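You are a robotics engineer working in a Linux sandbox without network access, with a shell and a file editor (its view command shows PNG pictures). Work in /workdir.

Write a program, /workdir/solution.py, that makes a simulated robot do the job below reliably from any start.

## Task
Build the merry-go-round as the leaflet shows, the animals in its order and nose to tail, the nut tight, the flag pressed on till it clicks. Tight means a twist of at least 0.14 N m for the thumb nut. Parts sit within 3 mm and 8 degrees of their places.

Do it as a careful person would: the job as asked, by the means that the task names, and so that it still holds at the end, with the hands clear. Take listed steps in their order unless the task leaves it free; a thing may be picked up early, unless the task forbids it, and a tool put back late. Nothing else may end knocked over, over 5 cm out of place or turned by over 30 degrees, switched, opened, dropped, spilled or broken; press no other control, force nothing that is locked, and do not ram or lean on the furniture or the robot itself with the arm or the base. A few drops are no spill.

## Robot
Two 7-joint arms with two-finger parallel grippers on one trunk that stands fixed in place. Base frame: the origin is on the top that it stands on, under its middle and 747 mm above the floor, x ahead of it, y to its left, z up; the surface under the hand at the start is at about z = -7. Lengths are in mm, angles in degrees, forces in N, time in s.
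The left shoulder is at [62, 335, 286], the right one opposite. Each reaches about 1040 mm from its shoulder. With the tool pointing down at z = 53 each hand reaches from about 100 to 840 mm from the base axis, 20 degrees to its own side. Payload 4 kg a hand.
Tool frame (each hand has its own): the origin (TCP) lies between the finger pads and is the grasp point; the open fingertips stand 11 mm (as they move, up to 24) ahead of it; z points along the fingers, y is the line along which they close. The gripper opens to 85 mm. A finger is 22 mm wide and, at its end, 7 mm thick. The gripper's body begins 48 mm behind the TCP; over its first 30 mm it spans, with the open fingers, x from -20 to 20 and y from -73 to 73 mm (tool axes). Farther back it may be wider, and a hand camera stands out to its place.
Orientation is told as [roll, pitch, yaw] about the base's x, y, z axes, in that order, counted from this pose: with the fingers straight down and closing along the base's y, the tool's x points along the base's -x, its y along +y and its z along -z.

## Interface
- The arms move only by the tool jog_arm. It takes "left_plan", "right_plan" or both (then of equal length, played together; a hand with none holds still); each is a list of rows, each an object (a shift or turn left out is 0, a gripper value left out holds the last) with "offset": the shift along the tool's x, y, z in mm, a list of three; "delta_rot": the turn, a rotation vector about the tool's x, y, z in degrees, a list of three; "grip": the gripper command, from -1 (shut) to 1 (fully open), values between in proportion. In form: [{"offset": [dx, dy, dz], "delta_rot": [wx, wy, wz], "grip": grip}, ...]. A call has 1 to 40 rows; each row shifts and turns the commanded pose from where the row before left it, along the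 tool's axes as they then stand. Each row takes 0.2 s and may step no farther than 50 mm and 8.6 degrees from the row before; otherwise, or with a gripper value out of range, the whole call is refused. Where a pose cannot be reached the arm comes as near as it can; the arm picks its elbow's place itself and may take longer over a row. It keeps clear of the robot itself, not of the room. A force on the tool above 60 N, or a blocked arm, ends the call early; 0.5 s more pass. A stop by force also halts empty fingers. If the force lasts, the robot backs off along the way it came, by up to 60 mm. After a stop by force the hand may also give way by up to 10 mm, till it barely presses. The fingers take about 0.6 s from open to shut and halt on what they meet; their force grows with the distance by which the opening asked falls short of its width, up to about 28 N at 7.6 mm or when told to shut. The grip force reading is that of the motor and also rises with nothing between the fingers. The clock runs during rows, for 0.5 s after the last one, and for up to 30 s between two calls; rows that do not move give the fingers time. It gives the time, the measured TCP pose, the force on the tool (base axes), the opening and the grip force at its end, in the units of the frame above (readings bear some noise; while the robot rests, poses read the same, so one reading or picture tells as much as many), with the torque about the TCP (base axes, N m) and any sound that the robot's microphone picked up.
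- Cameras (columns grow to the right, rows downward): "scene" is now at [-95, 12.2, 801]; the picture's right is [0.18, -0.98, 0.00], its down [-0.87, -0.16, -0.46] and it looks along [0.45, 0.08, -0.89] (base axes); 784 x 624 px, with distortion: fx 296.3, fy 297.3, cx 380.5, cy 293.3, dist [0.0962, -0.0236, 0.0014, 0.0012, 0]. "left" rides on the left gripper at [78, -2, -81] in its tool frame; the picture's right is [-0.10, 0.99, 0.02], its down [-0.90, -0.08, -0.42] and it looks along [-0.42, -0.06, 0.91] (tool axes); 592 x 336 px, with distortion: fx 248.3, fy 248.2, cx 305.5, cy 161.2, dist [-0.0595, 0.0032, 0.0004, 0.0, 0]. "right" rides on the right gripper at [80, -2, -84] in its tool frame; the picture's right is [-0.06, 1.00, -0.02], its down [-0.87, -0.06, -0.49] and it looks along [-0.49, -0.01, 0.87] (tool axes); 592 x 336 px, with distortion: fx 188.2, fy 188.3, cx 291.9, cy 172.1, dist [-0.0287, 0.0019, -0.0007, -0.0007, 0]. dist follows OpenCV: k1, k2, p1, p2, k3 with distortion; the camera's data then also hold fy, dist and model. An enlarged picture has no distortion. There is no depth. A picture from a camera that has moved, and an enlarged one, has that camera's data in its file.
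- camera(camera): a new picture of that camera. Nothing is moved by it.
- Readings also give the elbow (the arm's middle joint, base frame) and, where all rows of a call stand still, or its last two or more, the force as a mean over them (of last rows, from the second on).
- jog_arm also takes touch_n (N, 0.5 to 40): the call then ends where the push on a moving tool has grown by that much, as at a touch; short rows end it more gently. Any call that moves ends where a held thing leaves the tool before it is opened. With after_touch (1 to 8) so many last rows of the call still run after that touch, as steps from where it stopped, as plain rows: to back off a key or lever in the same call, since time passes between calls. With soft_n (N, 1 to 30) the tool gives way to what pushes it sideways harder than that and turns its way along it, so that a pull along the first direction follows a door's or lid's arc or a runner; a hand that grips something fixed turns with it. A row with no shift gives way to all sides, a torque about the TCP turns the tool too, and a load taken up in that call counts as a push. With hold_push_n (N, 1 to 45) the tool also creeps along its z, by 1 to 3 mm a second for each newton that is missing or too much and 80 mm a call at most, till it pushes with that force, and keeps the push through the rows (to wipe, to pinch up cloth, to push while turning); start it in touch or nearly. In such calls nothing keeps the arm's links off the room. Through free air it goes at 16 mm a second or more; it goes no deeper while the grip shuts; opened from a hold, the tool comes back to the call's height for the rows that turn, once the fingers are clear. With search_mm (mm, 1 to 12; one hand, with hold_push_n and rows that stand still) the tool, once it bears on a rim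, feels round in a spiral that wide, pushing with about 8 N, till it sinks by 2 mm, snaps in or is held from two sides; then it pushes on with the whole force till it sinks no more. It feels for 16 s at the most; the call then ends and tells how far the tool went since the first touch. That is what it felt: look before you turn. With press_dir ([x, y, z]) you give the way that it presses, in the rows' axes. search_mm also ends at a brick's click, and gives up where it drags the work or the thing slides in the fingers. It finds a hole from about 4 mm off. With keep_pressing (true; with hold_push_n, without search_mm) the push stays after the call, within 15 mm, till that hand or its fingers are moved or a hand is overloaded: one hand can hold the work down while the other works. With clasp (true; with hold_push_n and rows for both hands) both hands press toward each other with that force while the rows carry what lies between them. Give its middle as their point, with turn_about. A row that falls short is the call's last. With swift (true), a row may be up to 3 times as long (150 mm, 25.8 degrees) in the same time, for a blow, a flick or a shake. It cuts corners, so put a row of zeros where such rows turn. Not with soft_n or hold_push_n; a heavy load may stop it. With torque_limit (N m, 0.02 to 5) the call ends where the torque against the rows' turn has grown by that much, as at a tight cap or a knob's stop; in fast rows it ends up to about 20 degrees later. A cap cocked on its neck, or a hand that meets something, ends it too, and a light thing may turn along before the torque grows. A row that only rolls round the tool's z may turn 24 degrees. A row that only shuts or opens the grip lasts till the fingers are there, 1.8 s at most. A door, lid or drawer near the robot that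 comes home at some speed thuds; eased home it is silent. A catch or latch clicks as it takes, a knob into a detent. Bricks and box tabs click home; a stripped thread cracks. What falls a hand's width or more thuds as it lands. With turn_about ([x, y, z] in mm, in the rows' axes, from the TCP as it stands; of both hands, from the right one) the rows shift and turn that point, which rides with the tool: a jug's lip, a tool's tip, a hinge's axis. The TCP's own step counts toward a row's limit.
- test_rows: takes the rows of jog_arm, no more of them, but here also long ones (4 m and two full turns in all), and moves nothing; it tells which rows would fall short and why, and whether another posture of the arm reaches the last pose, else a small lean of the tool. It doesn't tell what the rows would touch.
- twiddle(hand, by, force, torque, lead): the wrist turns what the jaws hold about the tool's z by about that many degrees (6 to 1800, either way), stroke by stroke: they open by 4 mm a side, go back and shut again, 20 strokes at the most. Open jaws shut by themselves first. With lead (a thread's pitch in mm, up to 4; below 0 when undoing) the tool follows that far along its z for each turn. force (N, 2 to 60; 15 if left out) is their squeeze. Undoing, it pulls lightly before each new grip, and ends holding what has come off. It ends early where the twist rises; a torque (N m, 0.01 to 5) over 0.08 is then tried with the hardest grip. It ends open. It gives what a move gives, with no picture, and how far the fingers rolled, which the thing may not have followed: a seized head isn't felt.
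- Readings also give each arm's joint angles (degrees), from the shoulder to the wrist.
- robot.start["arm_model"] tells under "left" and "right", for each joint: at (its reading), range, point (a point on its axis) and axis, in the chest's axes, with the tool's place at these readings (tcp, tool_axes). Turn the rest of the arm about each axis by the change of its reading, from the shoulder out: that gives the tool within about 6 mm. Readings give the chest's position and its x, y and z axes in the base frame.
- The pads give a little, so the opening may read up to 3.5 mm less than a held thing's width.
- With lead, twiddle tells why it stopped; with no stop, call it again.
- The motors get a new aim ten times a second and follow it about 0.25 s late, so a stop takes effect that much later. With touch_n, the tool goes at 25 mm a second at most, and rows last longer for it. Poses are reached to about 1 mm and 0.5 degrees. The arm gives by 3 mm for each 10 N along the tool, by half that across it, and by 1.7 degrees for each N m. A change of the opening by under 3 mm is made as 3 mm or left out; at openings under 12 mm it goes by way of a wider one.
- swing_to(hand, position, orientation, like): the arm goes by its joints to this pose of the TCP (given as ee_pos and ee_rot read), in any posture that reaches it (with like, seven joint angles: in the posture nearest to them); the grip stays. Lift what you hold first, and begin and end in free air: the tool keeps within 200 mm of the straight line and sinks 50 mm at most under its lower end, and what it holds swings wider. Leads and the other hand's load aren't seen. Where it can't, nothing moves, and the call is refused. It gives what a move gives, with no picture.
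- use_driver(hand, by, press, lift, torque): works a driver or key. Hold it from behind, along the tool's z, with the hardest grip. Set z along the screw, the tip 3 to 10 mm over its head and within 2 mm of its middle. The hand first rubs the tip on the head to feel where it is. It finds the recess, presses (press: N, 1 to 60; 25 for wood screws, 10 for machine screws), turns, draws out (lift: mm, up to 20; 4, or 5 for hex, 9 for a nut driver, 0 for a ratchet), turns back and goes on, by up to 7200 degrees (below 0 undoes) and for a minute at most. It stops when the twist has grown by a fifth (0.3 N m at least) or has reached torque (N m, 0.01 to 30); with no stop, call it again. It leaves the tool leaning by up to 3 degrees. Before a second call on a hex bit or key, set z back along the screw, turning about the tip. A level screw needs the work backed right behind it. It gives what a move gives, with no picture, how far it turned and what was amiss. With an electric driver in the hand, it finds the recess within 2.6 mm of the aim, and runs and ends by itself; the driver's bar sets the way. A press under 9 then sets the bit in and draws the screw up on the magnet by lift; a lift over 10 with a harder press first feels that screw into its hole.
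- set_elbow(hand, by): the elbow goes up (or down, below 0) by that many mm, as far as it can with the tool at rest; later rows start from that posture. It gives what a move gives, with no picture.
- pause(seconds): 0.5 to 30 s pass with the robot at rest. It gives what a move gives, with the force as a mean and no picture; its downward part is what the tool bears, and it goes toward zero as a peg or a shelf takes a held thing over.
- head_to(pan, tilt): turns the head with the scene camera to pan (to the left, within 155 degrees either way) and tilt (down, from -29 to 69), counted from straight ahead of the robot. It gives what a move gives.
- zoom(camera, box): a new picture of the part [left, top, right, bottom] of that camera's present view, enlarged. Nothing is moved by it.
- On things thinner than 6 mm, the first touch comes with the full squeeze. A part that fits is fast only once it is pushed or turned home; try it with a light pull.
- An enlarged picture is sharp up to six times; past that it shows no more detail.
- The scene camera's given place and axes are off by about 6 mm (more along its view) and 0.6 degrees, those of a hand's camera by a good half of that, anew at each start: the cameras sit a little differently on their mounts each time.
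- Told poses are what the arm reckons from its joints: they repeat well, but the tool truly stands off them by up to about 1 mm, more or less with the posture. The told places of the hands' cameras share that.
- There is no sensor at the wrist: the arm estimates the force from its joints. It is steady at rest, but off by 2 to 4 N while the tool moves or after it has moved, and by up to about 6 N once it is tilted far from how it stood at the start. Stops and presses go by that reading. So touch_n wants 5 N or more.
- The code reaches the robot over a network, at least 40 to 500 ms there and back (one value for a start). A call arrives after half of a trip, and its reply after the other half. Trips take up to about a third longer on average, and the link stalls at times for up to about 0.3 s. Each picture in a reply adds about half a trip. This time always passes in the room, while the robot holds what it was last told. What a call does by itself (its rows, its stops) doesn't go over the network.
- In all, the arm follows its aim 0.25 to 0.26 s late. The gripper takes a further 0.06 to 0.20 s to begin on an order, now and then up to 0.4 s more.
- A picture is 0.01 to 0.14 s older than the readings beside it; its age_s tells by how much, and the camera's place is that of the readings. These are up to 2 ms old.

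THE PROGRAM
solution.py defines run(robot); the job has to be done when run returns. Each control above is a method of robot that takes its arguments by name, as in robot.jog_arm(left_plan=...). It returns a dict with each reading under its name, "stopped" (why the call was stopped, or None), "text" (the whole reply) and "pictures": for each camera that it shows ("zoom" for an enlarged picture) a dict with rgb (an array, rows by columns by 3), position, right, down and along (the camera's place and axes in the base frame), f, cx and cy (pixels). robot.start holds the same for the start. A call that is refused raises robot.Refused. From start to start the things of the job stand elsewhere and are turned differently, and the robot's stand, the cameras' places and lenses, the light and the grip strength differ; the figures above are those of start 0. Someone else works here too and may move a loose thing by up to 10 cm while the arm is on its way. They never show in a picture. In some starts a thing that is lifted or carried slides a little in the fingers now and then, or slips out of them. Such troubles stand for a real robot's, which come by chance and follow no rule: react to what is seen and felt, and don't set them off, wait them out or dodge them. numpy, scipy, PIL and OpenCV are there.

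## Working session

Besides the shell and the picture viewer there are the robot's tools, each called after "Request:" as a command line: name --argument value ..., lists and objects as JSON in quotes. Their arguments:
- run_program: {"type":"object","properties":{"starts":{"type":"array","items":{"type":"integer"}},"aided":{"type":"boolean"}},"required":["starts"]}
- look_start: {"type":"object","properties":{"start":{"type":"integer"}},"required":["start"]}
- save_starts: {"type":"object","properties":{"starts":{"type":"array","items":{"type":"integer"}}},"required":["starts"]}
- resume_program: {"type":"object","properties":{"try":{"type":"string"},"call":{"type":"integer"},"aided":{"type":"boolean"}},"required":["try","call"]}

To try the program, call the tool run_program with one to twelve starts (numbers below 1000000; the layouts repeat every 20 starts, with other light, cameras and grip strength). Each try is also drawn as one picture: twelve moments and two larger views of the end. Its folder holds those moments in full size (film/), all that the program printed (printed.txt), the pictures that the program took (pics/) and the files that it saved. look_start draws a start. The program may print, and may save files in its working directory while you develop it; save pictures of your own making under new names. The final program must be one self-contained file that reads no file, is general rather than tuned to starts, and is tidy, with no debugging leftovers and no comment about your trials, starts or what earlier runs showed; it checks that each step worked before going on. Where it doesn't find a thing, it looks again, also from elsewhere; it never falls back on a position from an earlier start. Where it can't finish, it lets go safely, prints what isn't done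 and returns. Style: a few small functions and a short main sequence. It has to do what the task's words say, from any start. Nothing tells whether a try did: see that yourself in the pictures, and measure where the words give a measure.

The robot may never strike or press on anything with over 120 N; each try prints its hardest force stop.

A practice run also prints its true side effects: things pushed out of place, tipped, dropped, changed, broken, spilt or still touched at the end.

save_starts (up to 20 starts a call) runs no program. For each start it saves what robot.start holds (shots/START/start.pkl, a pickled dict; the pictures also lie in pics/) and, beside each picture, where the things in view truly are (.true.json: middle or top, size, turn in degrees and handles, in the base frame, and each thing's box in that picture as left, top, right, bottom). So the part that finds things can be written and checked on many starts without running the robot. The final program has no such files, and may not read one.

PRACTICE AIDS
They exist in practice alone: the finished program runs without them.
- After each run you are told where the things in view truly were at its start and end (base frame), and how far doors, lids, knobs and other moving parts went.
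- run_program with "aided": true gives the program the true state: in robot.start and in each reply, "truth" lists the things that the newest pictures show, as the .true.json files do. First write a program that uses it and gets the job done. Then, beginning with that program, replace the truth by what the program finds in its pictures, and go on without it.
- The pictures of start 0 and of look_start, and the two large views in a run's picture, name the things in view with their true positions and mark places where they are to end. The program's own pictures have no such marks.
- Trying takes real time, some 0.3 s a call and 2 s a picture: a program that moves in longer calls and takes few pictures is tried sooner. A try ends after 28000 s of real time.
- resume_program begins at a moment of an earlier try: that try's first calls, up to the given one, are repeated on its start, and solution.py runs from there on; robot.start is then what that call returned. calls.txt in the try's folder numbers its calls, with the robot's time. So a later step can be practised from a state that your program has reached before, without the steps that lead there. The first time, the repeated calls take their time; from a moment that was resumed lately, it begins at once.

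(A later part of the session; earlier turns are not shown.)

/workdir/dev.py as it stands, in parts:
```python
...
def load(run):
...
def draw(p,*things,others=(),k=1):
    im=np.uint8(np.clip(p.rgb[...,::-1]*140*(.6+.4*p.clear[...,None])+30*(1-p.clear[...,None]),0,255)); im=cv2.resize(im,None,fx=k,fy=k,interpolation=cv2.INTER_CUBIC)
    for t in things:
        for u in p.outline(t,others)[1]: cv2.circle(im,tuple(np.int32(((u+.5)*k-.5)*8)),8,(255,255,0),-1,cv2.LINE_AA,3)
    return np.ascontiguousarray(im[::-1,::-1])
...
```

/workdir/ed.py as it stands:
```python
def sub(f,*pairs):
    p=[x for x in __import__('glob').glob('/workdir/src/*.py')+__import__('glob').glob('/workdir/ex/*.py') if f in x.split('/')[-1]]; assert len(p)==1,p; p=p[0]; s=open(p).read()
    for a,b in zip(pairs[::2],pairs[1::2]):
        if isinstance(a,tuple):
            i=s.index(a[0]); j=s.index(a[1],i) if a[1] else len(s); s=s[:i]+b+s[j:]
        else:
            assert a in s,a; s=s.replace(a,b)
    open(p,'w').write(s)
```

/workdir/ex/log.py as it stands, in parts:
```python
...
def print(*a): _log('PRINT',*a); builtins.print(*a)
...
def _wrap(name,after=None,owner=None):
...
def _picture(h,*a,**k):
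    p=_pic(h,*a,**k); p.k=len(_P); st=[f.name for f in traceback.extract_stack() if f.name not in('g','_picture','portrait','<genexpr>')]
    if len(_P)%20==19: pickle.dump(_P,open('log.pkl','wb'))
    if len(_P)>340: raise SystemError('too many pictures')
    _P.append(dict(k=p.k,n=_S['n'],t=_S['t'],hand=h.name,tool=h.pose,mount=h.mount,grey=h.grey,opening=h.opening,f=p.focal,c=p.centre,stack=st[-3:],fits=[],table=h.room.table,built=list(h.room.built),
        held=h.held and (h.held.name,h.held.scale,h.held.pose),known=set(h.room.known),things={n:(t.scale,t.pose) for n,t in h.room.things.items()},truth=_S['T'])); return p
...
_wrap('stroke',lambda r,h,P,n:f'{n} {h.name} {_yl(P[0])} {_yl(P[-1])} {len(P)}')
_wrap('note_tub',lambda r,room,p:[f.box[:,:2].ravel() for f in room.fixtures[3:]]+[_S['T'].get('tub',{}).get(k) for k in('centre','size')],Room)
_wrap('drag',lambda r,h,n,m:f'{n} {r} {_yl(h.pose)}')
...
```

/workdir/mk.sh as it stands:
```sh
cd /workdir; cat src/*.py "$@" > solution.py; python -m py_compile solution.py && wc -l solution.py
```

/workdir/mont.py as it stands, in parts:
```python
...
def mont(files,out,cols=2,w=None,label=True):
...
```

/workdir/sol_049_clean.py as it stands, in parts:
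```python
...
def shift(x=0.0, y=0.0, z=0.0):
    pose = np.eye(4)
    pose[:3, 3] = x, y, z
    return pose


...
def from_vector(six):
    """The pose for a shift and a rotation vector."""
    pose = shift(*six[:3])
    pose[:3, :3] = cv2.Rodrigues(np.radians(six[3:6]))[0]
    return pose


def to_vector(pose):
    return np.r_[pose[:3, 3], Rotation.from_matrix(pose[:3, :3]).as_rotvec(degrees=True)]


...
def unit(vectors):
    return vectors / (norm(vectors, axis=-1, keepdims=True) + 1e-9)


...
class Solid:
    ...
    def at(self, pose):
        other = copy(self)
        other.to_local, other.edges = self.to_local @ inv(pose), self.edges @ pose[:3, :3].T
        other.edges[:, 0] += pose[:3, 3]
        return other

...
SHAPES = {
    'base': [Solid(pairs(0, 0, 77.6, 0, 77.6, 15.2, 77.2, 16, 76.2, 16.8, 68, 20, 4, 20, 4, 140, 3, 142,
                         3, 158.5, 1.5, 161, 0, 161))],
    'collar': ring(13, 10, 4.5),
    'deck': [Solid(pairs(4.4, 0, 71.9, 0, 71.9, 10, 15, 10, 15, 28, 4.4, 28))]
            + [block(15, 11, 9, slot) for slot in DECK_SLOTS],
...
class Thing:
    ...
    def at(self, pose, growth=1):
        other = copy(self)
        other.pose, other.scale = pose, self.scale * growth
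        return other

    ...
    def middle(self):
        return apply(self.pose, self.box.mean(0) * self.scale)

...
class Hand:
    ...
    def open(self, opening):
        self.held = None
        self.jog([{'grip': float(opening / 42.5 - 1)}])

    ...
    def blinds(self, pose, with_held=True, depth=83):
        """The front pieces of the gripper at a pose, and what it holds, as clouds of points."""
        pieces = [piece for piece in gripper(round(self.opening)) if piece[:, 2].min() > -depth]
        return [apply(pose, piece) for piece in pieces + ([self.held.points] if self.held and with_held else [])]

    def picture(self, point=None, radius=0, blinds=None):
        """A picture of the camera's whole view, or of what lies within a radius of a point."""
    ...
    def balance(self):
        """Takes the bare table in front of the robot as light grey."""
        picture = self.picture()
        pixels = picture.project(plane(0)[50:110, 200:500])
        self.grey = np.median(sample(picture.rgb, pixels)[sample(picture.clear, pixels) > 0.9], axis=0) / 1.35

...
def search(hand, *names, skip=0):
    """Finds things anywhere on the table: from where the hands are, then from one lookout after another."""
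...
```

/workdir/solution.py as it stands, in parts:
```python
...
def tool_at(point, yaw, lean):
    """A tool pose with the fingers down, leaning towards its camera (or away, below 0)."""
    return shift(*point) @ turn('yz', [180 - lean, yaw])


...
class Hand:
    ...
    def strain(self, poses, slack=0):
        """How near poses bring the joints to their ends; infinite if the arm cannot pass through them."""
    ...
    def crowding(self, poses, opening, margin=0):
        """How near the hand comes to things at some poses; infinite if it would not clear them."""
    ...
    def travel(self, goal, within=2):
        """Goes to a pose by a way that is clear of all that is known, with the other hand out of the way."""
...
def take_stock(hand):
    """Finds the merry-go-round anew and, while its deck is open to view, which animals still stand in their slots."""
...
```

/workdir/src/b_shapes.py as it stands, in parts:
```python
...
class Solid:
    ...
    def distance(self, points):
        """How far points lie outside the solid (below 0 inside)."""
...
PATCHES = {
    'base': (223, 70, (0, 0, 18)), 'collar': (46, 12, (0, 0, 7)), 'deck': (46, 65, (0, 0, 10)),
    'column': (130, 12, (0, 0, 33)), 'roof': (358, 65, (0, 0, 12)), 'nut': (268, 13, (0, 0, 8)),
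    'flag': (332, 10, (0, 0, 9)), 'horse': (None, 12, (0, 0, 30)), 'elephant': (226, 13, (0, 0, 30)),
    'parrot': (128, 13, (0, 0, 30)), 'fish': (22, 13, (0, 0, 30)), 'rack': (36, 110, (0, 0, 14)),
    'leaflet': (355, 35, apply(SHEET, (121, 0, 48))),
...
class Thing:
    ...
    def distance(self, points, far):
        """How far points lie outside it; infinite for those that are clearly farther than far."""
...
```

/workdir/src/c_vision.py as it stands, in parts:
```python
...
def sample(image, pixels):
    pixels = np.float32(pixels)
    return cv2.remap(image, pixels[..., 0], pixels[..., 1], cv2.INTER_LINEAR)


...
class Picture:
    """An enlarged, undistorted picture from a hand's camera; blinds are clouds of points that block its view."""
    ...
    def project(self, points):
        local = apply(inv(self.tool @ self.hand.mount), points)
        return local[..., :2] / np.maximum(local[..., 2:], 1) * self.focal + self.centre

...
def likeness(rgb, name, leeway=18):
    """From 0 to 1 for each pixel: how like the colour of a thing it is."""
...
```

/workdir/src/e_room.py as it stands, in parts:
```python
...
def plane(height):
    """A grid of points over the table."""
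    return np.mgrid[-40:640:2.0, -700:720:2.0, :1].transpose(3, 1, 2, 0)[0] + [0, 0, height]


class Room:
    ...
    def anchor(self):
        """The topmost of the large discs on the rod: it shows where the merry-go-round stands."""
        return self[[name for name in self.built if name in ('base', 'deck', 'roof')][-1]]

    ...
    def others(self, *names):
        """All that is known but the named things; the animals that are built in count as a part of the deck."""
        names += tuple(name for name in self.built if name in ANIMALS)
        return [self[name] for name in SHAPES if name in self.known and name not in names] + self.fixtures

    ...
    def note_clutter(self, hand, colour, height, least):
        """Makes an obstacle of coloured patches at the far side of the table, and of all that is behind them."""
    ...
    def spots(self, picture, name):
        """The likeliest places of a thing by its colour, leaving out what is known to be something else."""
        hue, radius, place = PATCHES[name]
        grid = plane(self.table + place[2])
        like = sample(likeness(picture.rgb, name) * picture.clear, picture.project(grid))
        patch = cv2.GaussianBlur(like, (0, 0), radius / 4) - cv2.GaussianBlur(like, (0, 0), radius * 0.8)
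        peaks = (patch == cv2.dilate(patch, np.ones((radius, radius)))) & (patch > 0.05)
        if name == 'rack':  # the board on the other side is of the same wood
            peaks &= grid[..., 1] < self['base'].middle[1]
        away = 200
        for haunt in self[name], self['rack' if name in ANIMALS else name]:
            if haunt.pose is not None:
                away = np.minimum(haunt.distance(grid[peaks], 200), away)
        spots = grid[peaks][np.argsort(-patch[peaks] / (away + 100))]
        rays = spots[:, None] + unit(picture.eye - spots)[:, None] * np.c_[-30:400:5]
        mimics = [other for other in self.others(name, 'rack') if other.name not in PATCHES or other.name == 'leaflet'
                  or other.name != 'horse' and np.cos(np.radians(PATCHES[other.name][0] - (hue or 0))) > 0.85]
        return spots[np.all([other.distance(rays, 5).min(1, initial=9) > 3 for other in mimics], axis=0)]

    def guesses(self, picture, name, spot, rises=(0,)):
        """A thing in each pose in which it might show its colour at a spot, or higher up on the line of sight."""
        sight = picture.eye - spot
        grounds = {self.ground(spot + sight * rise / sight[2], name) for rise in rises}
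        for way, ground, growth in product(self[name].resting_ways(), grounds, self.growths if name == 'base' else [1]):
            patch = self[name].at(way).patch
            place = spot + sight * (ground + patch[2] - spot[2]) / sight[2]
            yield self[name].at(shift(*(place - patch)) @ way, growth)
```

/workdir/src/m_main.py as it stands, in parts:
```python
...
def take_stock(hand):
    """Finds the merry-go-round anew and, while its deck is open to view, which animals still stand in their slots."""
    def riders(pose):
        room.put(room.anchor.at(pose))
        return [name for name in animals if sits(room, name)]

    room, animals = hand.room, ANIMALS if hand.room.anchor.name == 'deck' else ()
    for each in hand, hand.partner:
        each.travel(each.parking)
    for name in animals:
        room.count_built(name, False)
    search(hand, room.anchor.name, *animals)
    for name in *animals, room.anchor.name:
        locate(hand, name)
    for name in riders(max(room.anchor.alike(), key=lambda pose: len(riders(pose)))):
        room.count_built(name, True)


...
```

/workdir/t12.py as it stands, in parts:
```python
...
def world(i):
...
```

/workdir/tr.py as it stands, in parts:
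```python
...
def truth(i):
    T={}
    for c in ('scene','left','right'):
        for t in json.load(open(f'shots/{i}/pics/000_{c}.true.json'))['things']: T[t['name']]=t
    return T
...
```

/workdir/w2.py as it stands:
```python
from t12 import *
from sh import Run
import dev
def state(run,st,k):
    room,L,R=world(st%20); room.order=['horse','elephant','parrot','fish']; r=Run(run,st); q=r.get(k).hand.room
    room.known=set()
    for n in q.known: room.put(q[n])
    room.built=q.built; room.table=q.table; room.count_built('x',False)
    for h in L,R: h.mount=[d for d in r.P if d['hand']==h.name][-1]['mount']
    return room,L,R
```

```bash
cd /workdir && cat > e7.py <<'E'
from ed import sub
sub('e_room',
("        rays = spots[:, None]", "    def guesses(self"),
'''        return [spot for spot in spots[:60] if name in self.built or not self.explains(name, spot, picture.eye)]

    def explains(self, name, spot, eye):
        """Whether what shows at a spot is another known thing that may be of the named one's colour."""
        ray, hits = spot + unit(eye - spot) * np.c_[400:-31:-5], [(np.inf, False)]
        for other in self.others(name, 'rack'):
            mimic = (other.name not in PATCHES or other.name == 'leaflet' or other.name != 'horse'
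                     and np.cos(np.radians(PATCHES[other.name][0] - (PATCHES[name][0] or 0))) > 0.85)
            hits += [(depth, mimic) for depth in np.flatnonzero(other.distance(ray, 5) < 3 * mimic)]
        return min(hits)[1]

''')
sub('m_main', "search(hand, room.anchor.name, *animals)", "search(hand, room.anchor.name)")
sub('log.py', "_wrap('note_tub',lambda r,room,p:", "_wrap('take_stock',lambda r,h:h.room.built)\n_wrap('note_clutter',lambda r,room,*p:", "len(_P)>340", "len(_P)>460")
E
python e7.py; grep -n "def spots" -A22 src/e_room.py; git diff 2>/dev/null | head -1; grep -n "def spots" -A20 src_bak_ctx13/e_room.py | tail -8; sed -n 1,60p src/b_shapes.py
```

```text
123:    def spots(self, picture, name):
124-        """The likeliest places of a thing by its colour, leaving out what is known to be something else."""
125-        hue, radius, place = PATCHES[name]
126-        grid = plane(self.table + place[2])
127-        like = sample(likeness(picture.rgb, name) * picture.clear, picture.project(grid))
128-        patch = cv2.GaussianBlur(like, (0, 0), radius / 4) - cv2.GaussianBlur(like, (0, 0), radius * 0.8)
129-        peaks = (patch == cv2.dilate(patch, np.ones((radius, radius)))) & (patch > 0.05)
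130-        if name == 'rack':  # the board on the other side is of the same wood
131-            peaks &= grid[..., 1] < self['base'].middle[1]
132-        away = 200
133-        for haunt in self[name], self['rack' if name in ANIMALS else name]:
134-            if haunt.pose is not None:
135-                away = np.minimum(haunt.distance(grid[peaks], 200), away)
136-        spots = grid[peaks][np.argsort(-patch[peaks] / (away + 100))]
137-        return [spot for spot in spots[:60] if name in self.built or not self.explains(name, spot, picture.eye)]
138-
139-    def explains(self, name, spot, eye):
140-        """Whether what shows at a spot is another known thing that may be of the named one's colour."""
141-        ray, hits = spot + unit(eye - spot) * np.c_[400:-31:-5], [(np.inf, False)]
142-        for other in self.others(name, 'rack'):
143-            mimic = (other.name not in PATCHES or other.name == 'leaflet' or other.name != 'horse'
144-                     and np.cos(np.radians(PATCHES[other.name][0] - (PATCHES[name][0] or 0))) > 0.85)
145-            hits += [(depth, mimic) for depth in np.flatnonzero(other.distance(ray, 5) < 3 * mimic)]
132-        spots = grid[peaks][np.argsort(-patch[peaks] / (away + 100))]
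133-        rays = spots[:, None] + unit(picture.eye - spots)[:, None] * np.c_[-30:400:5]
134-        mimics = [other for other in self.others(name, 'rack') if other.name not in PATCHES or other.name == 'leaflet'
135-                  or other.name != 'horse' and np.cos(np.radians(PATCHES[other.name][0] - (hue or 0))) > 0.85]
136-        return spots[np.all([other.distance(rays, 5).min(1, initial=9) > 3 for other in mimics], axis=0)]
137-
138-    def guesses(self, picture, name, spot, rises=(0,)):
139-        """A thing in each pose in which it might show its colour at a spot, or higher up on the line of sight."""

# ---------------------------------------------------------------- models of the things

def pairs(*numbers):
    """Points of a plane, as complex numbers."""
    return np.reshape(numbers, (-1, 2)) @ [1, 1j]


def oval(x, z, long, short, angle=0):
    rim = np.exp(2j * np.pi * np.arange(14) / 14)
    return x + 1j * z + (long * rim.real + 1j * short * rim.imag) * np.exp(1j * np.radians(angle))


def rectangle(left, right, bottom, top):
    return pairs(left, bottom, right, bottom, right, top, left, top)


def upright(point, y=0.0):
    return np.array([point.real, y, point.imag])


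def dots(outline, spacing):
    """Points along a closed outline, each with the direction of its side."""
    for start, side in zip(outline, np.roll(outline, -1) - outline):
        count = int(np.ceil(abs(side) / spacing))
        for k in range(count):
            yield start + side * (k + 0.5) / count, side / abs(side)


class Solid:
    """An anticlockwise outline in the x-z plane, spun round z or drawn out along y.

    Its edges are rows of point, direction and the normals of the two faces that meet there.
    Paint is a list of outlines on the flat faces; on a spun solid, a corner without a bend is paint.
    """

    def __init__(self, outline, thickness=None, paint=()):
        self.outline, self.thickness, self.to_local = outline, thickness, np.eye(4)
        self.sides = np.roll(outline, -1) - outline
        normals = -1j * self.sides / abs(self.sides)
        corners = [[upright(v) for v in row] for row in zip(outline, np.roll(normals, 1), normals)]
        spacing = max(2, np.ptp(outline.real) / 25, np.ptp(outline.imag) / 25)
        rows = self.drawn_edges(corners, spacing, paint) if thickness else self.spun_edges(corners, spacing)
        self.edges = np.array(list(rows))

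    def at(self, pose):
        other = copy(self)
        other.to_local, other.edges = self.to_local @ inv(pose), self.edges @ pose[:3, :3].T
        other.edges[:, 0] += pose[:3, 3]
        return other

    def spun_edges(self, corners, spacing):
        across = np.array([0, 1.0, 0])
        rings = [([point, across, a, b], int(np.clip(3 * point[0], 12, 72))) for point, a, b in corners if point[0]]
        for point, way in dots(self.outline, spacing):
            normal, bend = upright(-1j * way), across * way.imag * np.tan(np.pi / 48)
            if way.imag > 0.5:
                rings.append(([upright(point), upright(way), normal - bend, normal + bend], 48))
        for edge, count in rings:
            yield from np.array(edge) @ Rotation.from_euler('z', np.c_[:count] * 2 * np.pi / count).as_matrix()
```

```bash
cd /workdir && cat > e8.py <<'E'
from ed import sub
sub('e_room', "hue, radius, place = PATCHES[name]", "_, radius, place = PATCHES[name]",
"return [spot for spot in spots[:60] if name in self.built or not self.explains(name, spot, picture.eye)]",
"return (spot for spot in spots if name in self.built[1:] or not self.explains(name, spot, picture.eye))")
sub('g_find', "in room.spots(overview, name)[:4]]", "in islice(room.spots(overview, name), 4)]")
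sub('a_pose', "from itertools import product", "from itertools import islice, product")
E
python e8.py; cat > t63.py <<'E'
from w2 import *
import json
TR={69:((258,95,75),(539,74,-89),(496,-265)),70:((266,-11,77),(554,-13,-87),(508,-371)),71:((257,-89,66),(565,-53,-88),(512,-426)),72:((280,71,81),(574,78,-89),(525,-281)),74:((244,65,67),(506,65,-78),(470,-295)),75:((263,-51,73),(552,-58,-105),(456,-416)),
76:((311,65,69),(565,70,-96),(510,-307)),77:((259,101,86),(552,102,-88),(518,-235)),78:((270,47,69),(572,10,-98),(466,-335)),79:((258,-72,72),(536,-113,-95),(450,-467)),80:((280,15,70),(581,-15,-91),(516,-355))}
def pic(R,run,k):
    F=sorted(glob.glob(f'runs/{run}/pics/*zoom*.png'),key=lambda f:int(f.split('/')[-1].split('_')[0]))
    d=json.load(open(F[k][:-3]+'json')); cam=shift(*d['position']); cam[:3,:3]=np.c_[d['right'],d['down'],d['along']]
    R.pose=from_vector(to_vector(cam))@inv(R.mount); d['rgb']=cv2.imread(F[k])[...,::-1]; return d
if __name__=='__main__':
  ims=[]
  for st,(b,l,tip) in TR.items():
    room,L,R=world(st%20); room.fixtures.pop(); d=pic(R,f'049_start{st}',1); R.grey=1
    R.picture=lambda blinds=None:Picture(R,d,R.pose,blinds or R.blinds(R.pose)); R.balance()
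    m=shift(*(np.array(b[:2])-room['base'].middle[:2]))
    for n in room.known: room.things[n]=room[n].at(m@room[n].pose)
    room.note_clutter(R,'parrot',60,12); p=R.picture()
    f=room.fixtures[3:]; print(st,m[:2,3],sorted(set(SHAPES)-room.known),tip,[(x.box[:,:2].ravel(),x.distance(np.array([[*tip,30.]]),99)) for x in f]); ims.append(draw(p,*f))
  mont(ims,'v/a.png',3,480)
E
python t63.py
```

```text
69 [0. 0.] [] (496, -265) []
70 [0. 0.] [] (508, -371) []
71 [0. 0.] [] (512, -426) []
72 [0. 0.] [] (525, -281) []
74 [0. 0.] ['collar', 'nut'] (470, -295) []
75 [0. 0.] [] (456, -416) []
76 [0. 0.] [] (510, -307) []
77 [0. 0.] [] (518, -235) []
78 [0. 0.] [] (466, -335) []
79 [0. 0.] [] (450, -467) []
80 [0. 0.] [] (516, -355) []
```

View /workdir/v/a.png

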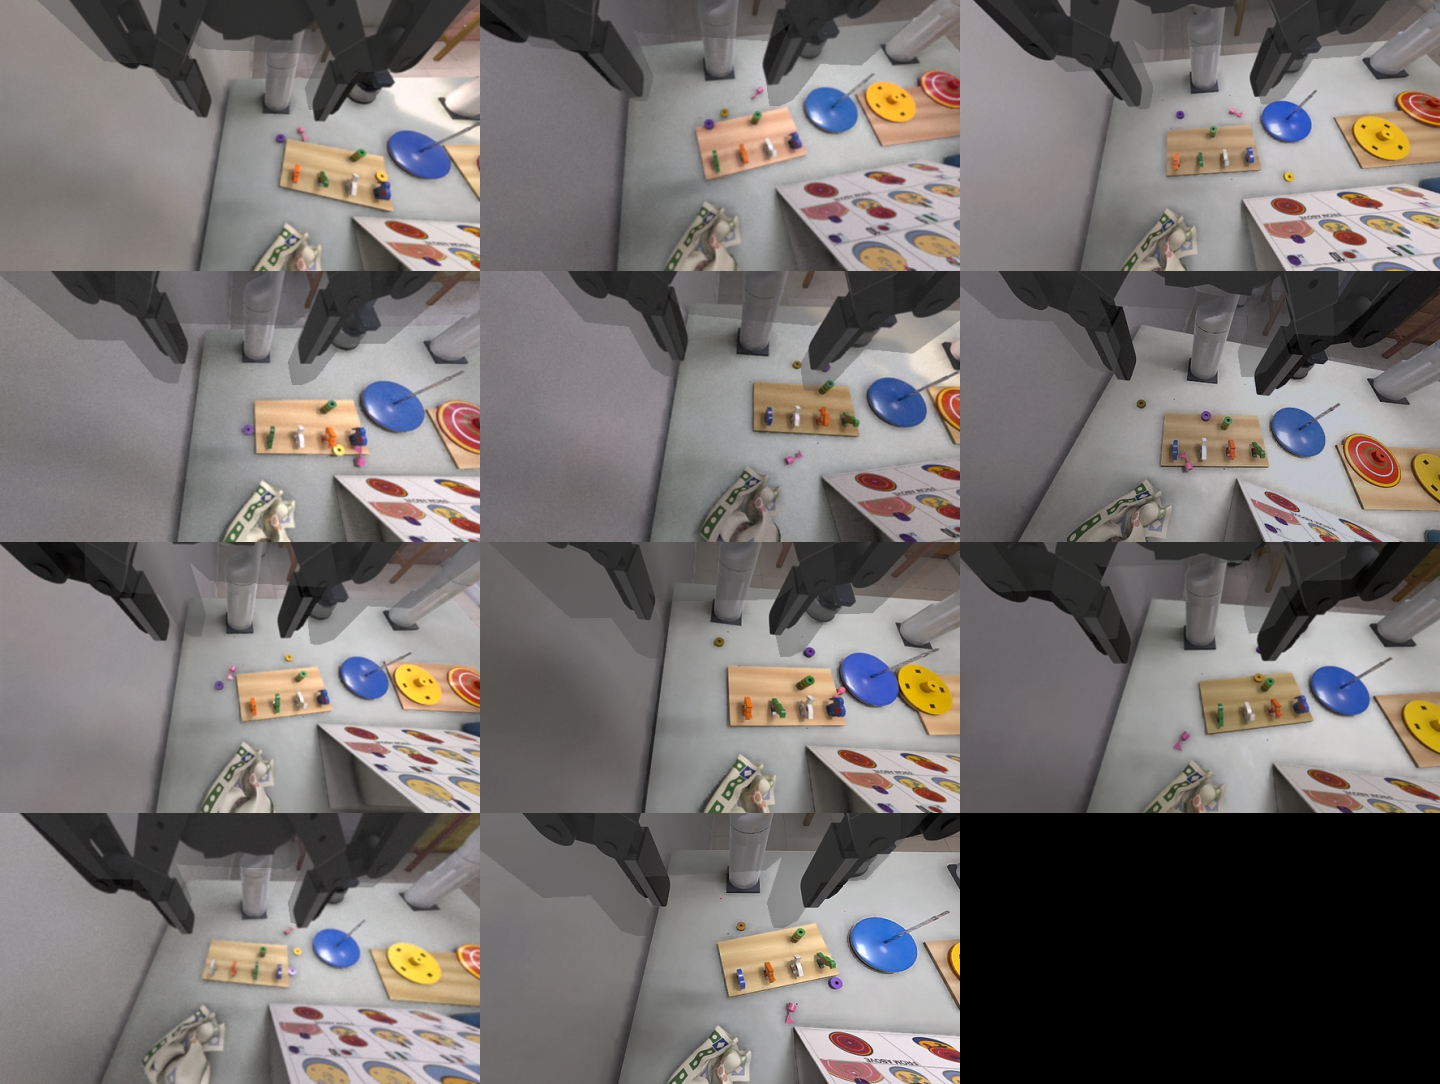

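```bash
cd /workdir && cat > t64.py <<'E'
from t63 import *
for st,(b,l,tip) in TR.items():
    room,L,R=world(st%20); room.fixtures.pop(); d=pic(R,f'049_start{st}',1); R.grey=1
    R.picture=lambda blinds=None:Picture(R,d,R.pose,blinds or R.blinds(R.pose)); R.balance()
    p=R.picture(R.blinds(R.pose)+[room[n].points for n in room.known]); g=plane(room.table+60)
    z=(g[...,0]>tip[0]-20)&(abs(g[...,1]-tip[1]+30)<100); hsv=sample(cv2.cvtColor(p.rgb,cv2.COLOR_RGB2HSV),p.project(g))[z]; k=(abs(hsv[:,0]-120)<50)&(hsv[:,1]>.2)
    lk=sample(likeness(p.rgb,'parrot')*p.clear,p.project(g)); o=[]
    for th in .2,.4,.6:
        bl=cv2.connectedComponents(cv2.medianBlur(np.uint8((lk>th)&(g[...,0]>b[0]+50)&(g[...,1]<b[1]-190)),3))[1]; P=g[(bl>0)&(np.bincount(bl.ravel())[bl]>12)]
        Q=P[np.all([room[n].distance(P,60)>50 for n in room.known-{'leaflet'}],0)]
        o.append((len(P),len(Q),len(Q) and int(Q[:,0].min()-tip[0])))
    print(st,k.sum(),np.percentile(hsv[k],[20,50,80],axis=0).T.round(2).tolist()[:2],o)
E
python t64.py
```

```text
69 167 [[76.77, 83.4, 91.15], [0.26, 0.31, 0.38]] [(0, 0, 0), (0, 0, 0), (0, 0, 0)]
70 191 [[77.46, 85.94, 94.35], [0.24, 0.29, 0.35]] [(0, 0, 0), (0, 0, 0), (0, 0, 0)]
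71 202 [[76.51, 85.46, 93.58], [0.27, 0.34, 0.41]] [(0, 0, 0), (0, 0, 0), (0, 0, 0)]
72 283 [[84.05, 92.34, 99.8], [0.24, 0.29, 0.33]] [(38, 38, 67), (13, 13, 69), (0, 0, 0)]
74 314 [[84.29, 92.49, 98.41], [0.26, 0.33, 0.38]] [(0, 0, 0), (0, 0, 0), (0, 0, 0)]
75 247 [[79.34, 90.31, 99.67], [0.3, 0.36, 0.41]] [(13, 13, 58), (0, 0, 0), (0, 0, 0)]
76 252 [[83.92, 90.23, 96.01], [0.23, 0.27, 0.32]] [(0, 0, 0), (0, 0, 0), (0, 0, 0)]
77 275 [[86.24, 96.3, 103.83], [0.27, 0.37, 0.4]] [(54, 54, -20), (14, 14, 26), (0, 0, 0)]
78 198 [[77.43, 86.68, 94.18], [0.28, 0.35, 0.41]] [(0, 0, 0), (0, 0, 0), (0, 0, 0)]
79 37 [[89.8, 97.92, 102.87], [0.22, 0.25, 0.27]] [(0, 0, 0), (0, 0, 0), (0, 0, 0)]
80 261 [[83.28, 93.45, 102.5], [0.28, 0.32, 0.34]] [(22, 22, 64), (16, 16, 64), (0, 0, 0)]
```

```bash
cd /workdir && cat > e9.py <<'E'
from ed import sub
sub('e_room', "def note_clutter(self, hand, colour, height, least):", "def note_clutter(self, hand, hues, saturation, height, least):",
'''        like = sample(likeness(picture.rgb, colour) * picture.clear, picture.project(grid)) > 0.6
        blobs = cv2.connectedComponents(cv2.medianBlur(np.uint8(like & (ahead > 50) & (left * hand.side > 190)), 3))[1]
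''','''        like = cv2.inRange(cv2.cvtColor(picture.rgb, cv2.COLOR_RGB2HSV), (hues[0], saturation, 0.15), (hues[1], 1.0, 9.0))
        like = (sample(like * picture.clear, picture.project(grid)) > 127) & (ahead > 50) & (left * hand.side > 190)
        blobs = cv2.connectedComponents(cv2.medianBlur(np.uint8(like), 3))[1]
''')
sub('m_main', "note_clutter(left, 'base', 100, 600)  # a tub, as blue as the base", "note_clutter(left, hues=(195, 245), saturation=0.3, height=100, least=600)  # a blue tub",
"note_clutter(right, 'parrot', 60, 12)  # a napkin", "note_clutter(right, hues=(70, 140), saturation=0.17, height=60, least=12)  # a napkin")
E
python e9.py; sed -i "s/room.note_clutter(R,'parrot',60,12)/room.note_clutter(R,(70,140),.17,60,12)/" t63.py; python t63.py
cat > t65.py <<'E'
from t63 import *
ims=[]
for run,st in [(45,s) for s in range(57,69)]+[(49,s) for s in range(69,81)]:
    room,L,R=world(st%20); room.fixtures.pop(); T={k.split()[-1]:v for k,v in truth(st%20).items()}; run=f'0{run}_start{st}'
    d=pic(R,run,1); R.grey=1; R.picture=lambda blinds=None:Picture(R,d,R.pose,blinds or R.blinds(R.pose)); R.balance()
    room.note_clutter(R,(70,140),.17,60,12)
    e=pic(L,run,0); L.grey=1; L.picture=lambda blinds=None:Picture(L,e,L.pose,blinds or L.blinds(L.pose)); L.balance(); room.known={'base','leaflet'}
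    room.note_clutter(L,(195,245),.3,100,600)
    print(st,[np.int32(x.box[:,:2].ravel()).tolist() for x in room.fixtures[3:]],[np.int32(T[n]['centre'][:2]).tolist() for n in('napkin','tub') if n in T]); ims.append(draw(L.picture(),*room.fixtures[4:]))
mont(ims[::2],'v/b.png',4,350)
E
python t65.py
```

```text
69 [0. 0.] [] (496, -265) [(array([ 469., -377.,  804., -154.]), array([13.36]))]
70 [0. 0.] [] (508, -371) [(array([ 483., -499.,  846., -246.]), array([2.79]))]
71 [0. 0.] [] (512, -426) [(array([ 481., -555.,  840., -298.]), array([-2.64]))]
72 [0. 0.] [] (525, -281) [(array([ 497., -415.,  862., -168.]), array([11.12]))]
74 [0. 0.] ['collar', 'nut'] (470, -295) [(array([ 441., -429.,  822., -178.]), array([8.04]))]
75 [0. 0.] [] (456, -416) [(array([ 433., -569.,  794., -292.]), array([6.16]))]
76 [0. 0.] [] (510, -307) [(array([ 481., -447.,  856., -188.]), array([6.26]))]
77 [0. 0.] [] (518, -235) [(array([ 483., -359.,  834., -132.]), array([19.45]))]
78 [0. 0.] [] (466, -335) [(array([ 439., -461.,  774., -210.]), array([1.86]))]
79 [0. 0.] [] (450, -467) [(array([ 493., -605.,  782., -420.]), array([100.61]))]
80 [0. 0.] [] (516, -355) [(array([ 489., -485.,  840., -234.]), array([5.41]))]
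57 [[495, -313, 794, -128], [383, 222, 788, 707]] [[523, 536]]
58 [[443, -485, 810, -216], [489, 116, 822, 601]] [[540, -394]]
59 [[427, -617, 792, -338], [457, -12, 812, 477]] [[524, -525]]
60 [[485, -491, 848, -232], [481, 106, 844, 589]] [[594, -407]]
61 [[499, -387, 776, -206], [361, 138, 866, 621]] [[612, -362]]
62 [[469, -629, 852, -360], [405, -30, 842, 441]] [[572, -541]]
63 [[421, -457, 792, -192], [421, 150, 808, 619]] [[519, -368]]
64 [[497, -423, 806, -224], [407, 136, 828, 581]] [[607, -384]]
65 [[487, -361, 808, -150], [479, 194, 816, 677]] [[599, -316]]
66 [[433, -355, 814, -110], [345, 248, 842, 707]] [[529, -267]]
67 [[447, -581, 802, -310], [473, 31, 776, 497]] [[549, -488]]
68 [[507, -399, 790, -216], [383, 128, 806, 599]] [[621, -376]]
69 [[469, -377, 804, -154], [401, 214, 806, 657]] [[578, -311]]
70 [[483, -499, 846, -246], [423, 99, 794, 549]] [[589, -418], [549, 399]]
71 [[481, -555, 840, -298], [439, 41, 798, 501]] [[592, -475]]
72 [[497, -415, 862, -168], [443, 182, 814, 651]] [[606, -329]]
73 [[417, 154, 842, 629]] [[628, -344]]
74 [[441, -429, 822, -178], [373, 172, 822, 629]] [[552, -340]]
75 [[433, -569, 794, -292], [469, 37, 816, 523]] [[530, -474]]
76 [[481, -447, 856, -188], [461, 158, 814, 619]] [[588, -359]]
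77 [[483, -359, 834, -132], [375, 216, 800, 703]] [[523, 536]]
78 [[439, -461, 774, -210], [485, 124, 846, 601]] [[540, -394]]
79 [[493, -605, 782, -420], [455, -16, 824, 467]] [[524, -525]]
80 [[489, -485, 840, -234], [481, 102, 828, 581]] [[594, -407]]
```

View /workdir/v/b.png

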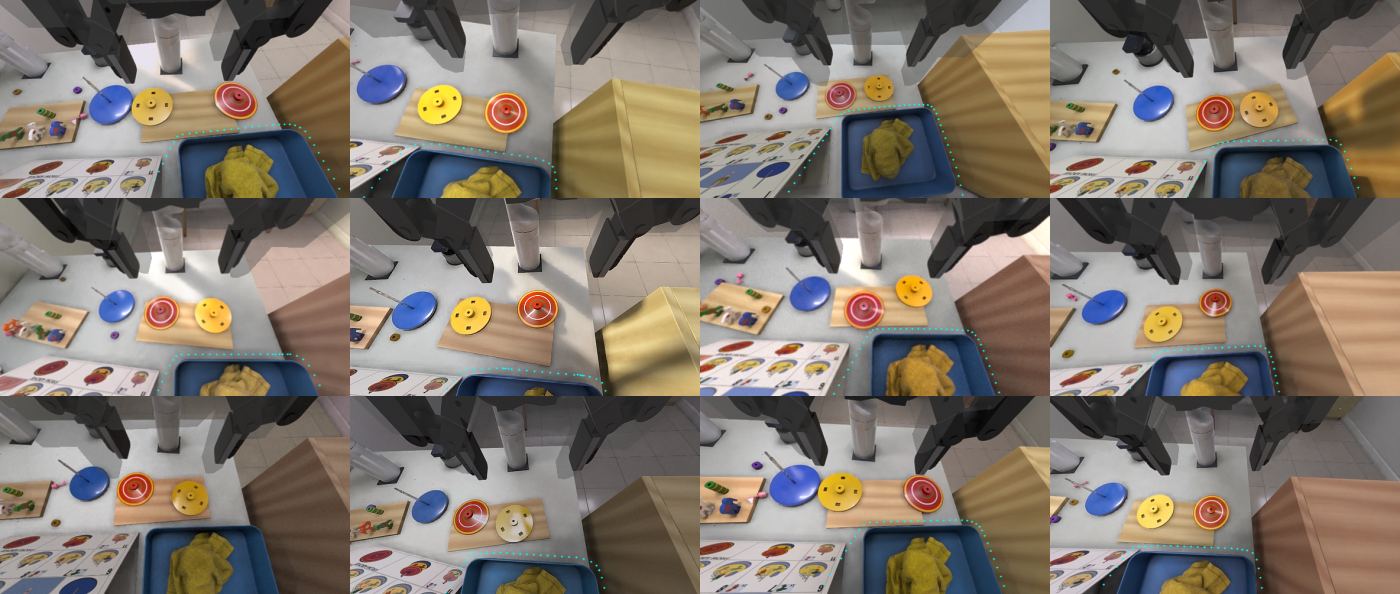

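```bash
cd /workdir && python - <<'E'
from ed import sub
sub('m_main', "right.travel(shift(90) @ right.parking)", "right.travel(shift(90, 0, -55) @ right.parking)")
E
cat > ex/stock.py <<'E'

_att=attempt
def attempt(hand,step,*parts):
    if len(parts) in (8,13):
        try: take_stock(hand)
        except Trouble as e: print('forced stock:',e)
    return _att(hand,step,*parts)
E
bash mk.sh && awk 'length>125' solution.py; python - <<'E'
from w2 import *
for i in range(20):
    room,L,R=world(i); P=shift(90,0,-55)@tool_at((400,-370,350),180,0); L.parking=tool_at((400,370,350),180,0); print(round(R.strain([P]),1),round(R.crowding([P],85,5),1),end=' | ')
E
bash mk.sh ex/stock.py ex/log.py
```

```text
1589 solution.py
0.1 0.0 | 0.1 0.0 | 0.1 0.0 | 0.1 0.0 | 0.1 0.0 | 0.1 0.0 | 0.1 0.0 | 0.1 0.0 | 0.1 0.0 | 0.1 0.0 | 0.1 0.0 | 0.1 0.0 | 0.1 0.0 | 0.1 0.0 | 0.1 0.0 | 0.1 0.0 | 0.1 0.0 | 0.1 0.0 | 0.1 0.0 | 0.1 0.0 | 1674 solution.py
```

Request:
run_program --starts '[72,74]'

```text
start 72: the program ran to its end; ended at 147 s after 74 calls; force stops 0; side effects: none; picture: runs/050_start72/film.png
truly, at the start (base frame, mm): merry-go-round base middle [280.0, 71.0, 81.0], turned -86.0 degrees; round deck middle [349.0, 458.0, 17.0], turned 91.0 degrees; cone roof middle [341.0, 264.0, 20.0], turned 111.0 degrees; wooden horse middle [392.0, -224.0, 33.0], turned -175.0 degrees; wooden elephant middle [387.0, -74.0, 30.0], turned -179.0 degrees; wooden parrot middle [396.0, -299.0, 32.0], turned 175.0 degrees; wooden fish middle [392.0, -149.0, 32.0], turned -179.0 degrees; brass collar middle [419.0, -119.0, 15.0], turned 6.0 degrees; wooden column middle [304.0, -134.0, 33.0], turned -131.0 degrees; thumb nut middle [366.0, -358.0, 2.0],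 turned -174.0 degrees; wooden flag middle [431.0, -67.0, 9.0], turned -99.0 degrees; leaflet middle [574.0, 78.0, 127.0], turned -89.0 degrees; plywood rack middle [350.0, -187.0, 2.0], turned -89.0 degrees; plywood board middle [361.0, 357.0, -1.0], turned -86.0 degrees; yellow t-shirt middle [578.0, 478.0, 31.0], its own corners (two of the hem, then the upper outer ends) [[657.0, 485.0, 0.0], [585.0, 475.0, 0.0], [527.0, 576.0, 0.0], [634.0, 403.0, 0.0]], the middle of its top edge [494.0, 500.0, 4.0], 20% lying open; printed napkin middle [606.0, -329.0, 27.0], its own corners [[643.0, -305.0, 2.0], [623.0, -402.0, 8.0], [525.0, -281.0, 39.0], [599.0, -245.0, -5.0]], 18% lying open
truly, at the end (base frame, mm): merry-go-round base middle [280.0, 71.0, 81.0], turned -86.0 degrees; round deck middle [349.0, 458.0, 17.0], turned 91.0 degrees; cone roof middle [341.0, 264.0, 20.0], turned 111.0 degrees; wooden horse middle [392.0, -224.0, 33.0], turned -175.0 degrees; wooden elephant middle [387.0, -74.0, 30.0], turned -179.0 degrees; wooden parrot middle [396.0, -299.0, 32.0], turned 175.0 degrees; wooden fish middle [392.0, -149.0, 32.0], turned -179.0 degrees; brass collar middle [419.0, -119.0, 15.0], turned 6.0 degrees; wooden column middle [304.0, -134.0, 33.0], turned -131.0 degrees; thumb nut middle [366.0, -358.0, 2.0], turned -174.0 degrees; wooden flag middle [431.0, -67.0, 9.0], turned -99.0 degrees; plywood board middle [361.0, 357.0, -1.0], turned -86.0 degrees; yellow t-shirt middle [578.0, 478.0, 31.0], its own corners (two of the hem, then the upper outer ends) [[657.0, 485.0, 0.0], [585.0, 475.0, 0.0], [527.0, 576.0, 0.0], [634.0, 403.0, 0.0]], the middle of its top edge [494.0, 500.0, 4.0], 20% lying open; printed napkin middle [606.0, -329.0, 27.0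], its own corners [[643.0, -305.0, 2.0], [623.0, -402.0, 8.0], [525.0, -281.0, 39.0], [599.0, -245.0, -5.0]], 18% lying open; plastic tub middle [581.0, 488.0, 41.0], turned -89.0 degrees; plywood rack middle [350.0, -187.0, 2.0], turned -89.0 degrees
CRASH 0, least=600)  # a blue tub
    ~~~~~~~~~~~~~~~~~~~~~~^^^^^^^^^^^^^^^^^^^^^^^^^^^^^^^^^^^^^^^^^^^^^^^^^^^^^^^^^^^^^^
  File "solution.py", line 1632, in g
    if after: _log(name,after(r,*a,**k))
                        ~~~~~^^^^^^^^^^
TypeError: <lambda>() got an unexpected keyword argument 'hues'

start 74: the program ran to its end; ended at 128 s after 73 calls; force stops 0; side effects: none; picture: runs/050_start74/film.png
truly, at the start (base frame, mm): merry-go-round base middle [244.0, 65.0, 67.0], turned -58.0 degrees; round deck middle [225.0, 473.0, 12.0], turned -134.0 degrees; cone roof middle [256.0, 244.0, 14.0], turned -146.0 degrees; wooden horse middle [323.0, -223.0, 24.0], turned -178.0 degrees; wooden elephant middle [327.0, -289.0, 22.0], turned 2.0 degrees; wooden parrot middle [318.0, -90.0, 23.0], turned 2.0 degrees; wooden fish middle [321.0, -157.0, 23.0], turned 4.0 degrees; brass collar middle [142.0, -197.0, -5.0], turned -30.0 degrees; wooden column middle [232.0, -136.0, 24.0], turned -117.0 degrees; thumb nut middle [145.0, -114.0, -3.0], turned -134.0 degrees; wooden flag middle [416.0, -222.0, 1.0], turned -163.0 degrees; leaflet middle [506.0, 65.0, 123.0], turned -78.0 degrees; printed napkin middle [552.0, -340.0, 23.0], its own corners [[588.0, -315.0, -2.0], [572.0, -412.0, 4.0], [470.0, -295.0, 35.0], [543.0, -256.0, -9.0]], 18% lying open; plywood rack middle [284.0, -191.0, -3.0], turned -88.0 degrees
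truly, at the end (base frame, mm): merry-go-round base middle [244.0, 65.0, 67.0], turned -58.0 degrees; round deck middle [225.0, 473.0, 12.0], turned -134.0 degrees; cone roof middle [256.0, 244.0, 14.0], turned -146.0 degrees; wooden horse middle [323.0, -223.0, 24.0], turned -178.0 degrees; wooden elephant middle [327.0, -289.0, 22.0], turned 2.0 degrees; wooden parrot middle [318.0, -90.0, 23.0], turned 2.0 degrees; wooden fish middle [321.0, -157.0, 23.0], turned 4.0 degrees; brass collar middle [142.0, -197.0, -5.0], turned -30.0 degrees; wooden column middle [232.0, -136.0, 24.0], turned -117.0 degrees; thumb nut middle [145.0, -114.0, -3.0], turned -134.0 degrees; wooden flag middle [416.0, -222.0, 1.0], turned -163.0 degrees; yellow t-shirt middle [498.0, 466.0, 26.0], its own corners (two of the hem, then the upper outer ends) [[577.0, 475.0, -4.0], [505.0, 463.0, -5.0], [444.0, 562.0, -5.0], [557.0, 393.0, -5.0]], the middle of its top edge [413.0, 485.0, -1.0], 20% lying open; printed napkin middle [552.0, -340.0, 23.0], its own corners [[588.0, -315.0, -2.0], [572.0, -412.0, 4.0], [470.0, -295.0, 35.0], [543.0, -256.0, -9.0]], 18% lying open; plastic tub middle [501.0, 476.0, 33.0], turned -87.0 degrees; plywood board middle [253.0, 335.0, -6.0], turned -85.0 degrees; plywood rack middle [284.0, -191.0, -3.0], turned -88.0 degrees
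CRASH 0, least=600)  # a blue tub
    ~~~~~~~~~~~~~~~~~~~~~~^^^^^^^^^^^^^^^^^^^^^^^^^^^^^^^^^^^^^^^^^^^^^^^^^^^^^^^^^^^^^^
  File "solution.py", line 1632, in g
    if after: _log(name,after(r,*a,**k))
                        ~~~~~^^^^^^^^^^
TypeError: <lambda>() got an unexpected keyword argument 'hues'
```

```bash
cd /workdir && sed -i "s/_wrap('note_clutter',lambda r,room,\*p:/_wrap('note_clutter',lambda r,room,*p,**k:/" ex/log.py && grep -c "room,\*p,\*\*k" ex/log.py && bash mk.sh ex/stock.py ex/log.py
```

```text
1
1674 solution.py
```

Request:
run_program --starts '[72,74]'

```text
start 72: the program ran to its end; ended at 4118 s after 1697 calls; force stops 1, the hardest at 71 N; side effects: mgr board rack was pushed out of place; picture: runs/051_start72/film.png
truly, at the start (base frame, mm): merry-go-round base middle [280.0, 71.0, 81.0], turned -86.0 degrees; round deck middle [349.0, 458.0, 17.0], turned 91.0 degrees; cone roof middle [341.0, 264.0, 20.0], turned 111.0 degrees; wooden horse middle [392.0, -224.0, 33.0], turned -175.0 degrees; wooden elephant middle [387.0, -74.0, 30.0], turned -179.0 degrees; wooden parrot middle [396.0, -299.0, 32.0], turned 175.0 degrees; wooden fish middle [392.0, -149.0, 32.0], turned -179.0 degrees; brass collar middle [419.0, -119.0, 15.0], turned 6.0 degrees; wooden column middle [304.0, -134.0, 33.0], turned -131.0 degrees; thumb nut middle [366.0, -358.0, 2.0], turned -174.0 degrees; wooden flag middle [431.0, -67.0, 9.0], turned -99.0 degrees; leaflet middle [574.0, 78.0, 127.0], turned -89.0 degrees; plywood rack middle [350.0, -187.0, 2.0], turned -89.0 degrees; plywood board middle [361.0, 357.0, -1.0], turned -86.0 degrees; yellow t-shirt middle [578.0, 478.0, 31.0], its own corners (two of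 the hem, then the upper outer ends) [[657.0, 485.0, 0.0], [585.0, 475.0, 0.0], [527.0, 576.0, 0.0], [634.0, 403.0, 0.0]], the middle of its top edge [494.0, 500.0, 4.0], 20% lying open; printed napkin middle [606.0, -329.0, 27.0], its own corners [[643.0, -305.0, 2.0], [623.0, -402.0, 8.0], [525.0, -281.0, 39.0], [599.0, -245.0, -5.0]], 18% lying open
truly, at the end (base frame, mm): merry-go-round base middle [157.0, 239.0, 81.0], turned -76.0 degrees; round deck middle [157.0, 239.0, 42.0], turned -16.0 degrees; cone roof middle [157.0, 238.0, 121.0], turned 123.0 degrees; wooden horse middle [143.0, 187.0, 61.0], turned -15.0 degrees; wooden elephant middle [210.0, 226.0, 58.0], turned 74.0 degrees; wooden fish middle [98.0, 223.0, 58.0], turned -106.0 degrees; brass collar middle [157.0, 239.0, 22.0], turned 119.0 degrees; wooden column middle [157.0, 239.0, 80.0], turned -104.0 degrees; thumb nut middle [157.0, 239.0, 146.0], turned 51.0 degrees; wooden flag middle [412.0, 88.0, 2.0], turned 41.0 degrees; leaflet middle [578.0, 78.0, 127.0], turned -88.0 degrees; plywood rack middle [329.0, 62.0, 12.0], turned -46.0 degrees; printed napkin middle [606.0, -329.0, 27.0], its own corners [[643.0, -305.0, 2.0], [623.0, -402.0, 8.0], [525.0, -281.0, 39.0], [599.0, -245.0, -5.0]], 18% lying open
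Trying again: the nut is no longer where it was.
Trying again: the nut is no longer where it was.
Trying again: the nut is no longer where it was.
Trying again: the nut is no longer where it was.
Trying again: the fingers met something on their way to the nut.
Trying again: the right hand was stopped on its way.
Trying again: the nut is no longer where it was.
Trying again: the nut does not go home.
Trying again: the right hand was stopped on its way.
CRASH re = hand.picture(np.mean([guess.middle for guess in guesses], 0), room[name].size.max() / 2 + reach + 8)
  File "solution.py", line 1640, in _picture
    if len(_P)>460: raise SystemError('too many pictures')
                    ^^^^^^^^^^^^^^^^^^^^^^^^^^^^^^^^^^^^^^
SystemError: too many pictures

start 74: the program ran to its end; ended at 3567 s after 1848 calls; force stops 0; side effects: none; picture: runs/051_start74/film.png
truly, at the start (base frame, mm): merry-go-round base middle [244.0, 65.0, 67.0], turned -58.0 degrees; round deck middle [225.0, 473.0, 12.0], turned -134.0 degrees; cone roof middle [256.0, 244.0, 14.0], turned -146.0 degrees; wooden horse middle [323.0, -223.0, 24.0], turned -178.0 degrees; wooden elephant middle [327.0, -289.0, 22.0], turned 2.0 degrees; wooden parrot middle [318.0, -90.0, 23.0], turned 2.0 degrees; wooden fish middle [321.0, -157.0, 23.0], turned 4.0 degrees; brass collar middle [142.0, -197.0, -5.0], turned -30.0 degrees; wooden column middle [232.0, -136.0, 24.0], turned -117.0 degrees; thumb nut middle [145.0, -114.0, -3.0], turned -134.0 degrees; wooden flag middle [416.0, -222.0, 1.0], turned -163.0 degrees; leaflet middle [506.0, 65.0, 123.0], turned -78.0 degrees; printed napkin middle [552.0, -340.0, 23.0], its own corners [[588.0, -315.0, -2.0], [572.0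, -412.0, 4.0], [470.0, -295.0, 35.0], [543.0, -256.0, -9.0]], 18% lying open; plywood rack middle [284.0, -191.0, -3.0], turned -88.0 degrees
truly, at the end (base frame, mm): merry-go-round base middle [244.0, 65.0, 67.0], turned -58.0 degrees; round deck middle [244.0, 65.0, 32.0], turned -66.0 degrees; cone roof middle [256.0, 244.0, 14.0], turned -146.0 degrees; wooden horse middle [224.0, 108.0, 49.0], turned -155.0 degrees; wooden elephant middle [201.0, 44.0, 46.0], turned -66.0 degrees; wooden parrot middle [276.0, -124.0, 8.0], turned 172.0 degrees; wooden fish middle [287.0, 84.0, 48.0], turned 114.0 degrees; wooden column middle [244.0, 65.0, 66.0], turned -22.0 degrees; thumb nut middle [145.0, -114.0, -3.0], turned -134.0 degrees; wooden flag middle [416.0, -222.0, 1.0], turned -163.0 degrees; leaflet middle [506.0, 65.0, 123.0], turned -78.0 degrees; plywood rack middle [284.0, -191.0, -3.0], turned -88.0 degrees; plywood board middle [253.0, 335.0, -6.0], turned -85.0 degrees; yellow t-shirt middle [498.0, 466.0, 26.0], its own corners (two of the hem, then the upper outer ends) [[577.0, 475.0, -4.0], [505.0, 463.0, -5.0], [444.0, 562.0, -5.0], [557.0, 393.0, -5.0]], the middle of its top edge [413.0, 485.0, -1.0], 20% lying open; plastic tub middle [501.0, 476.0, 33.0], turned -87.0 degrees
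Trying again: the fingers met something on their way to the parrot.
Trying again: the parrot slipped out of the fingers.
Trying again: the parrot slipped out of the fingers.
Trying again: the parrot does not go home.
Trying again: the parrot slipped out of the fingers.
Trying again: the parrot slipped out of the fingers.
CRASH ing.size.max() / 2 + 18, blinds)
           ~~~~~~~~~~~~^^^^^^^^^^^^^^^^^^^^^^^^^^^^^^^^^^^^^^^^^^^^^^^^^
  File "solution.py", line 1640, in _picture
    if len(_P)>460: raise SystemError('too many pictures')
                    ^^^^^^^^^^^^^^^^^^^^^^^^^^^^^^^^^^^^^^
SystemError: too many pictures
```

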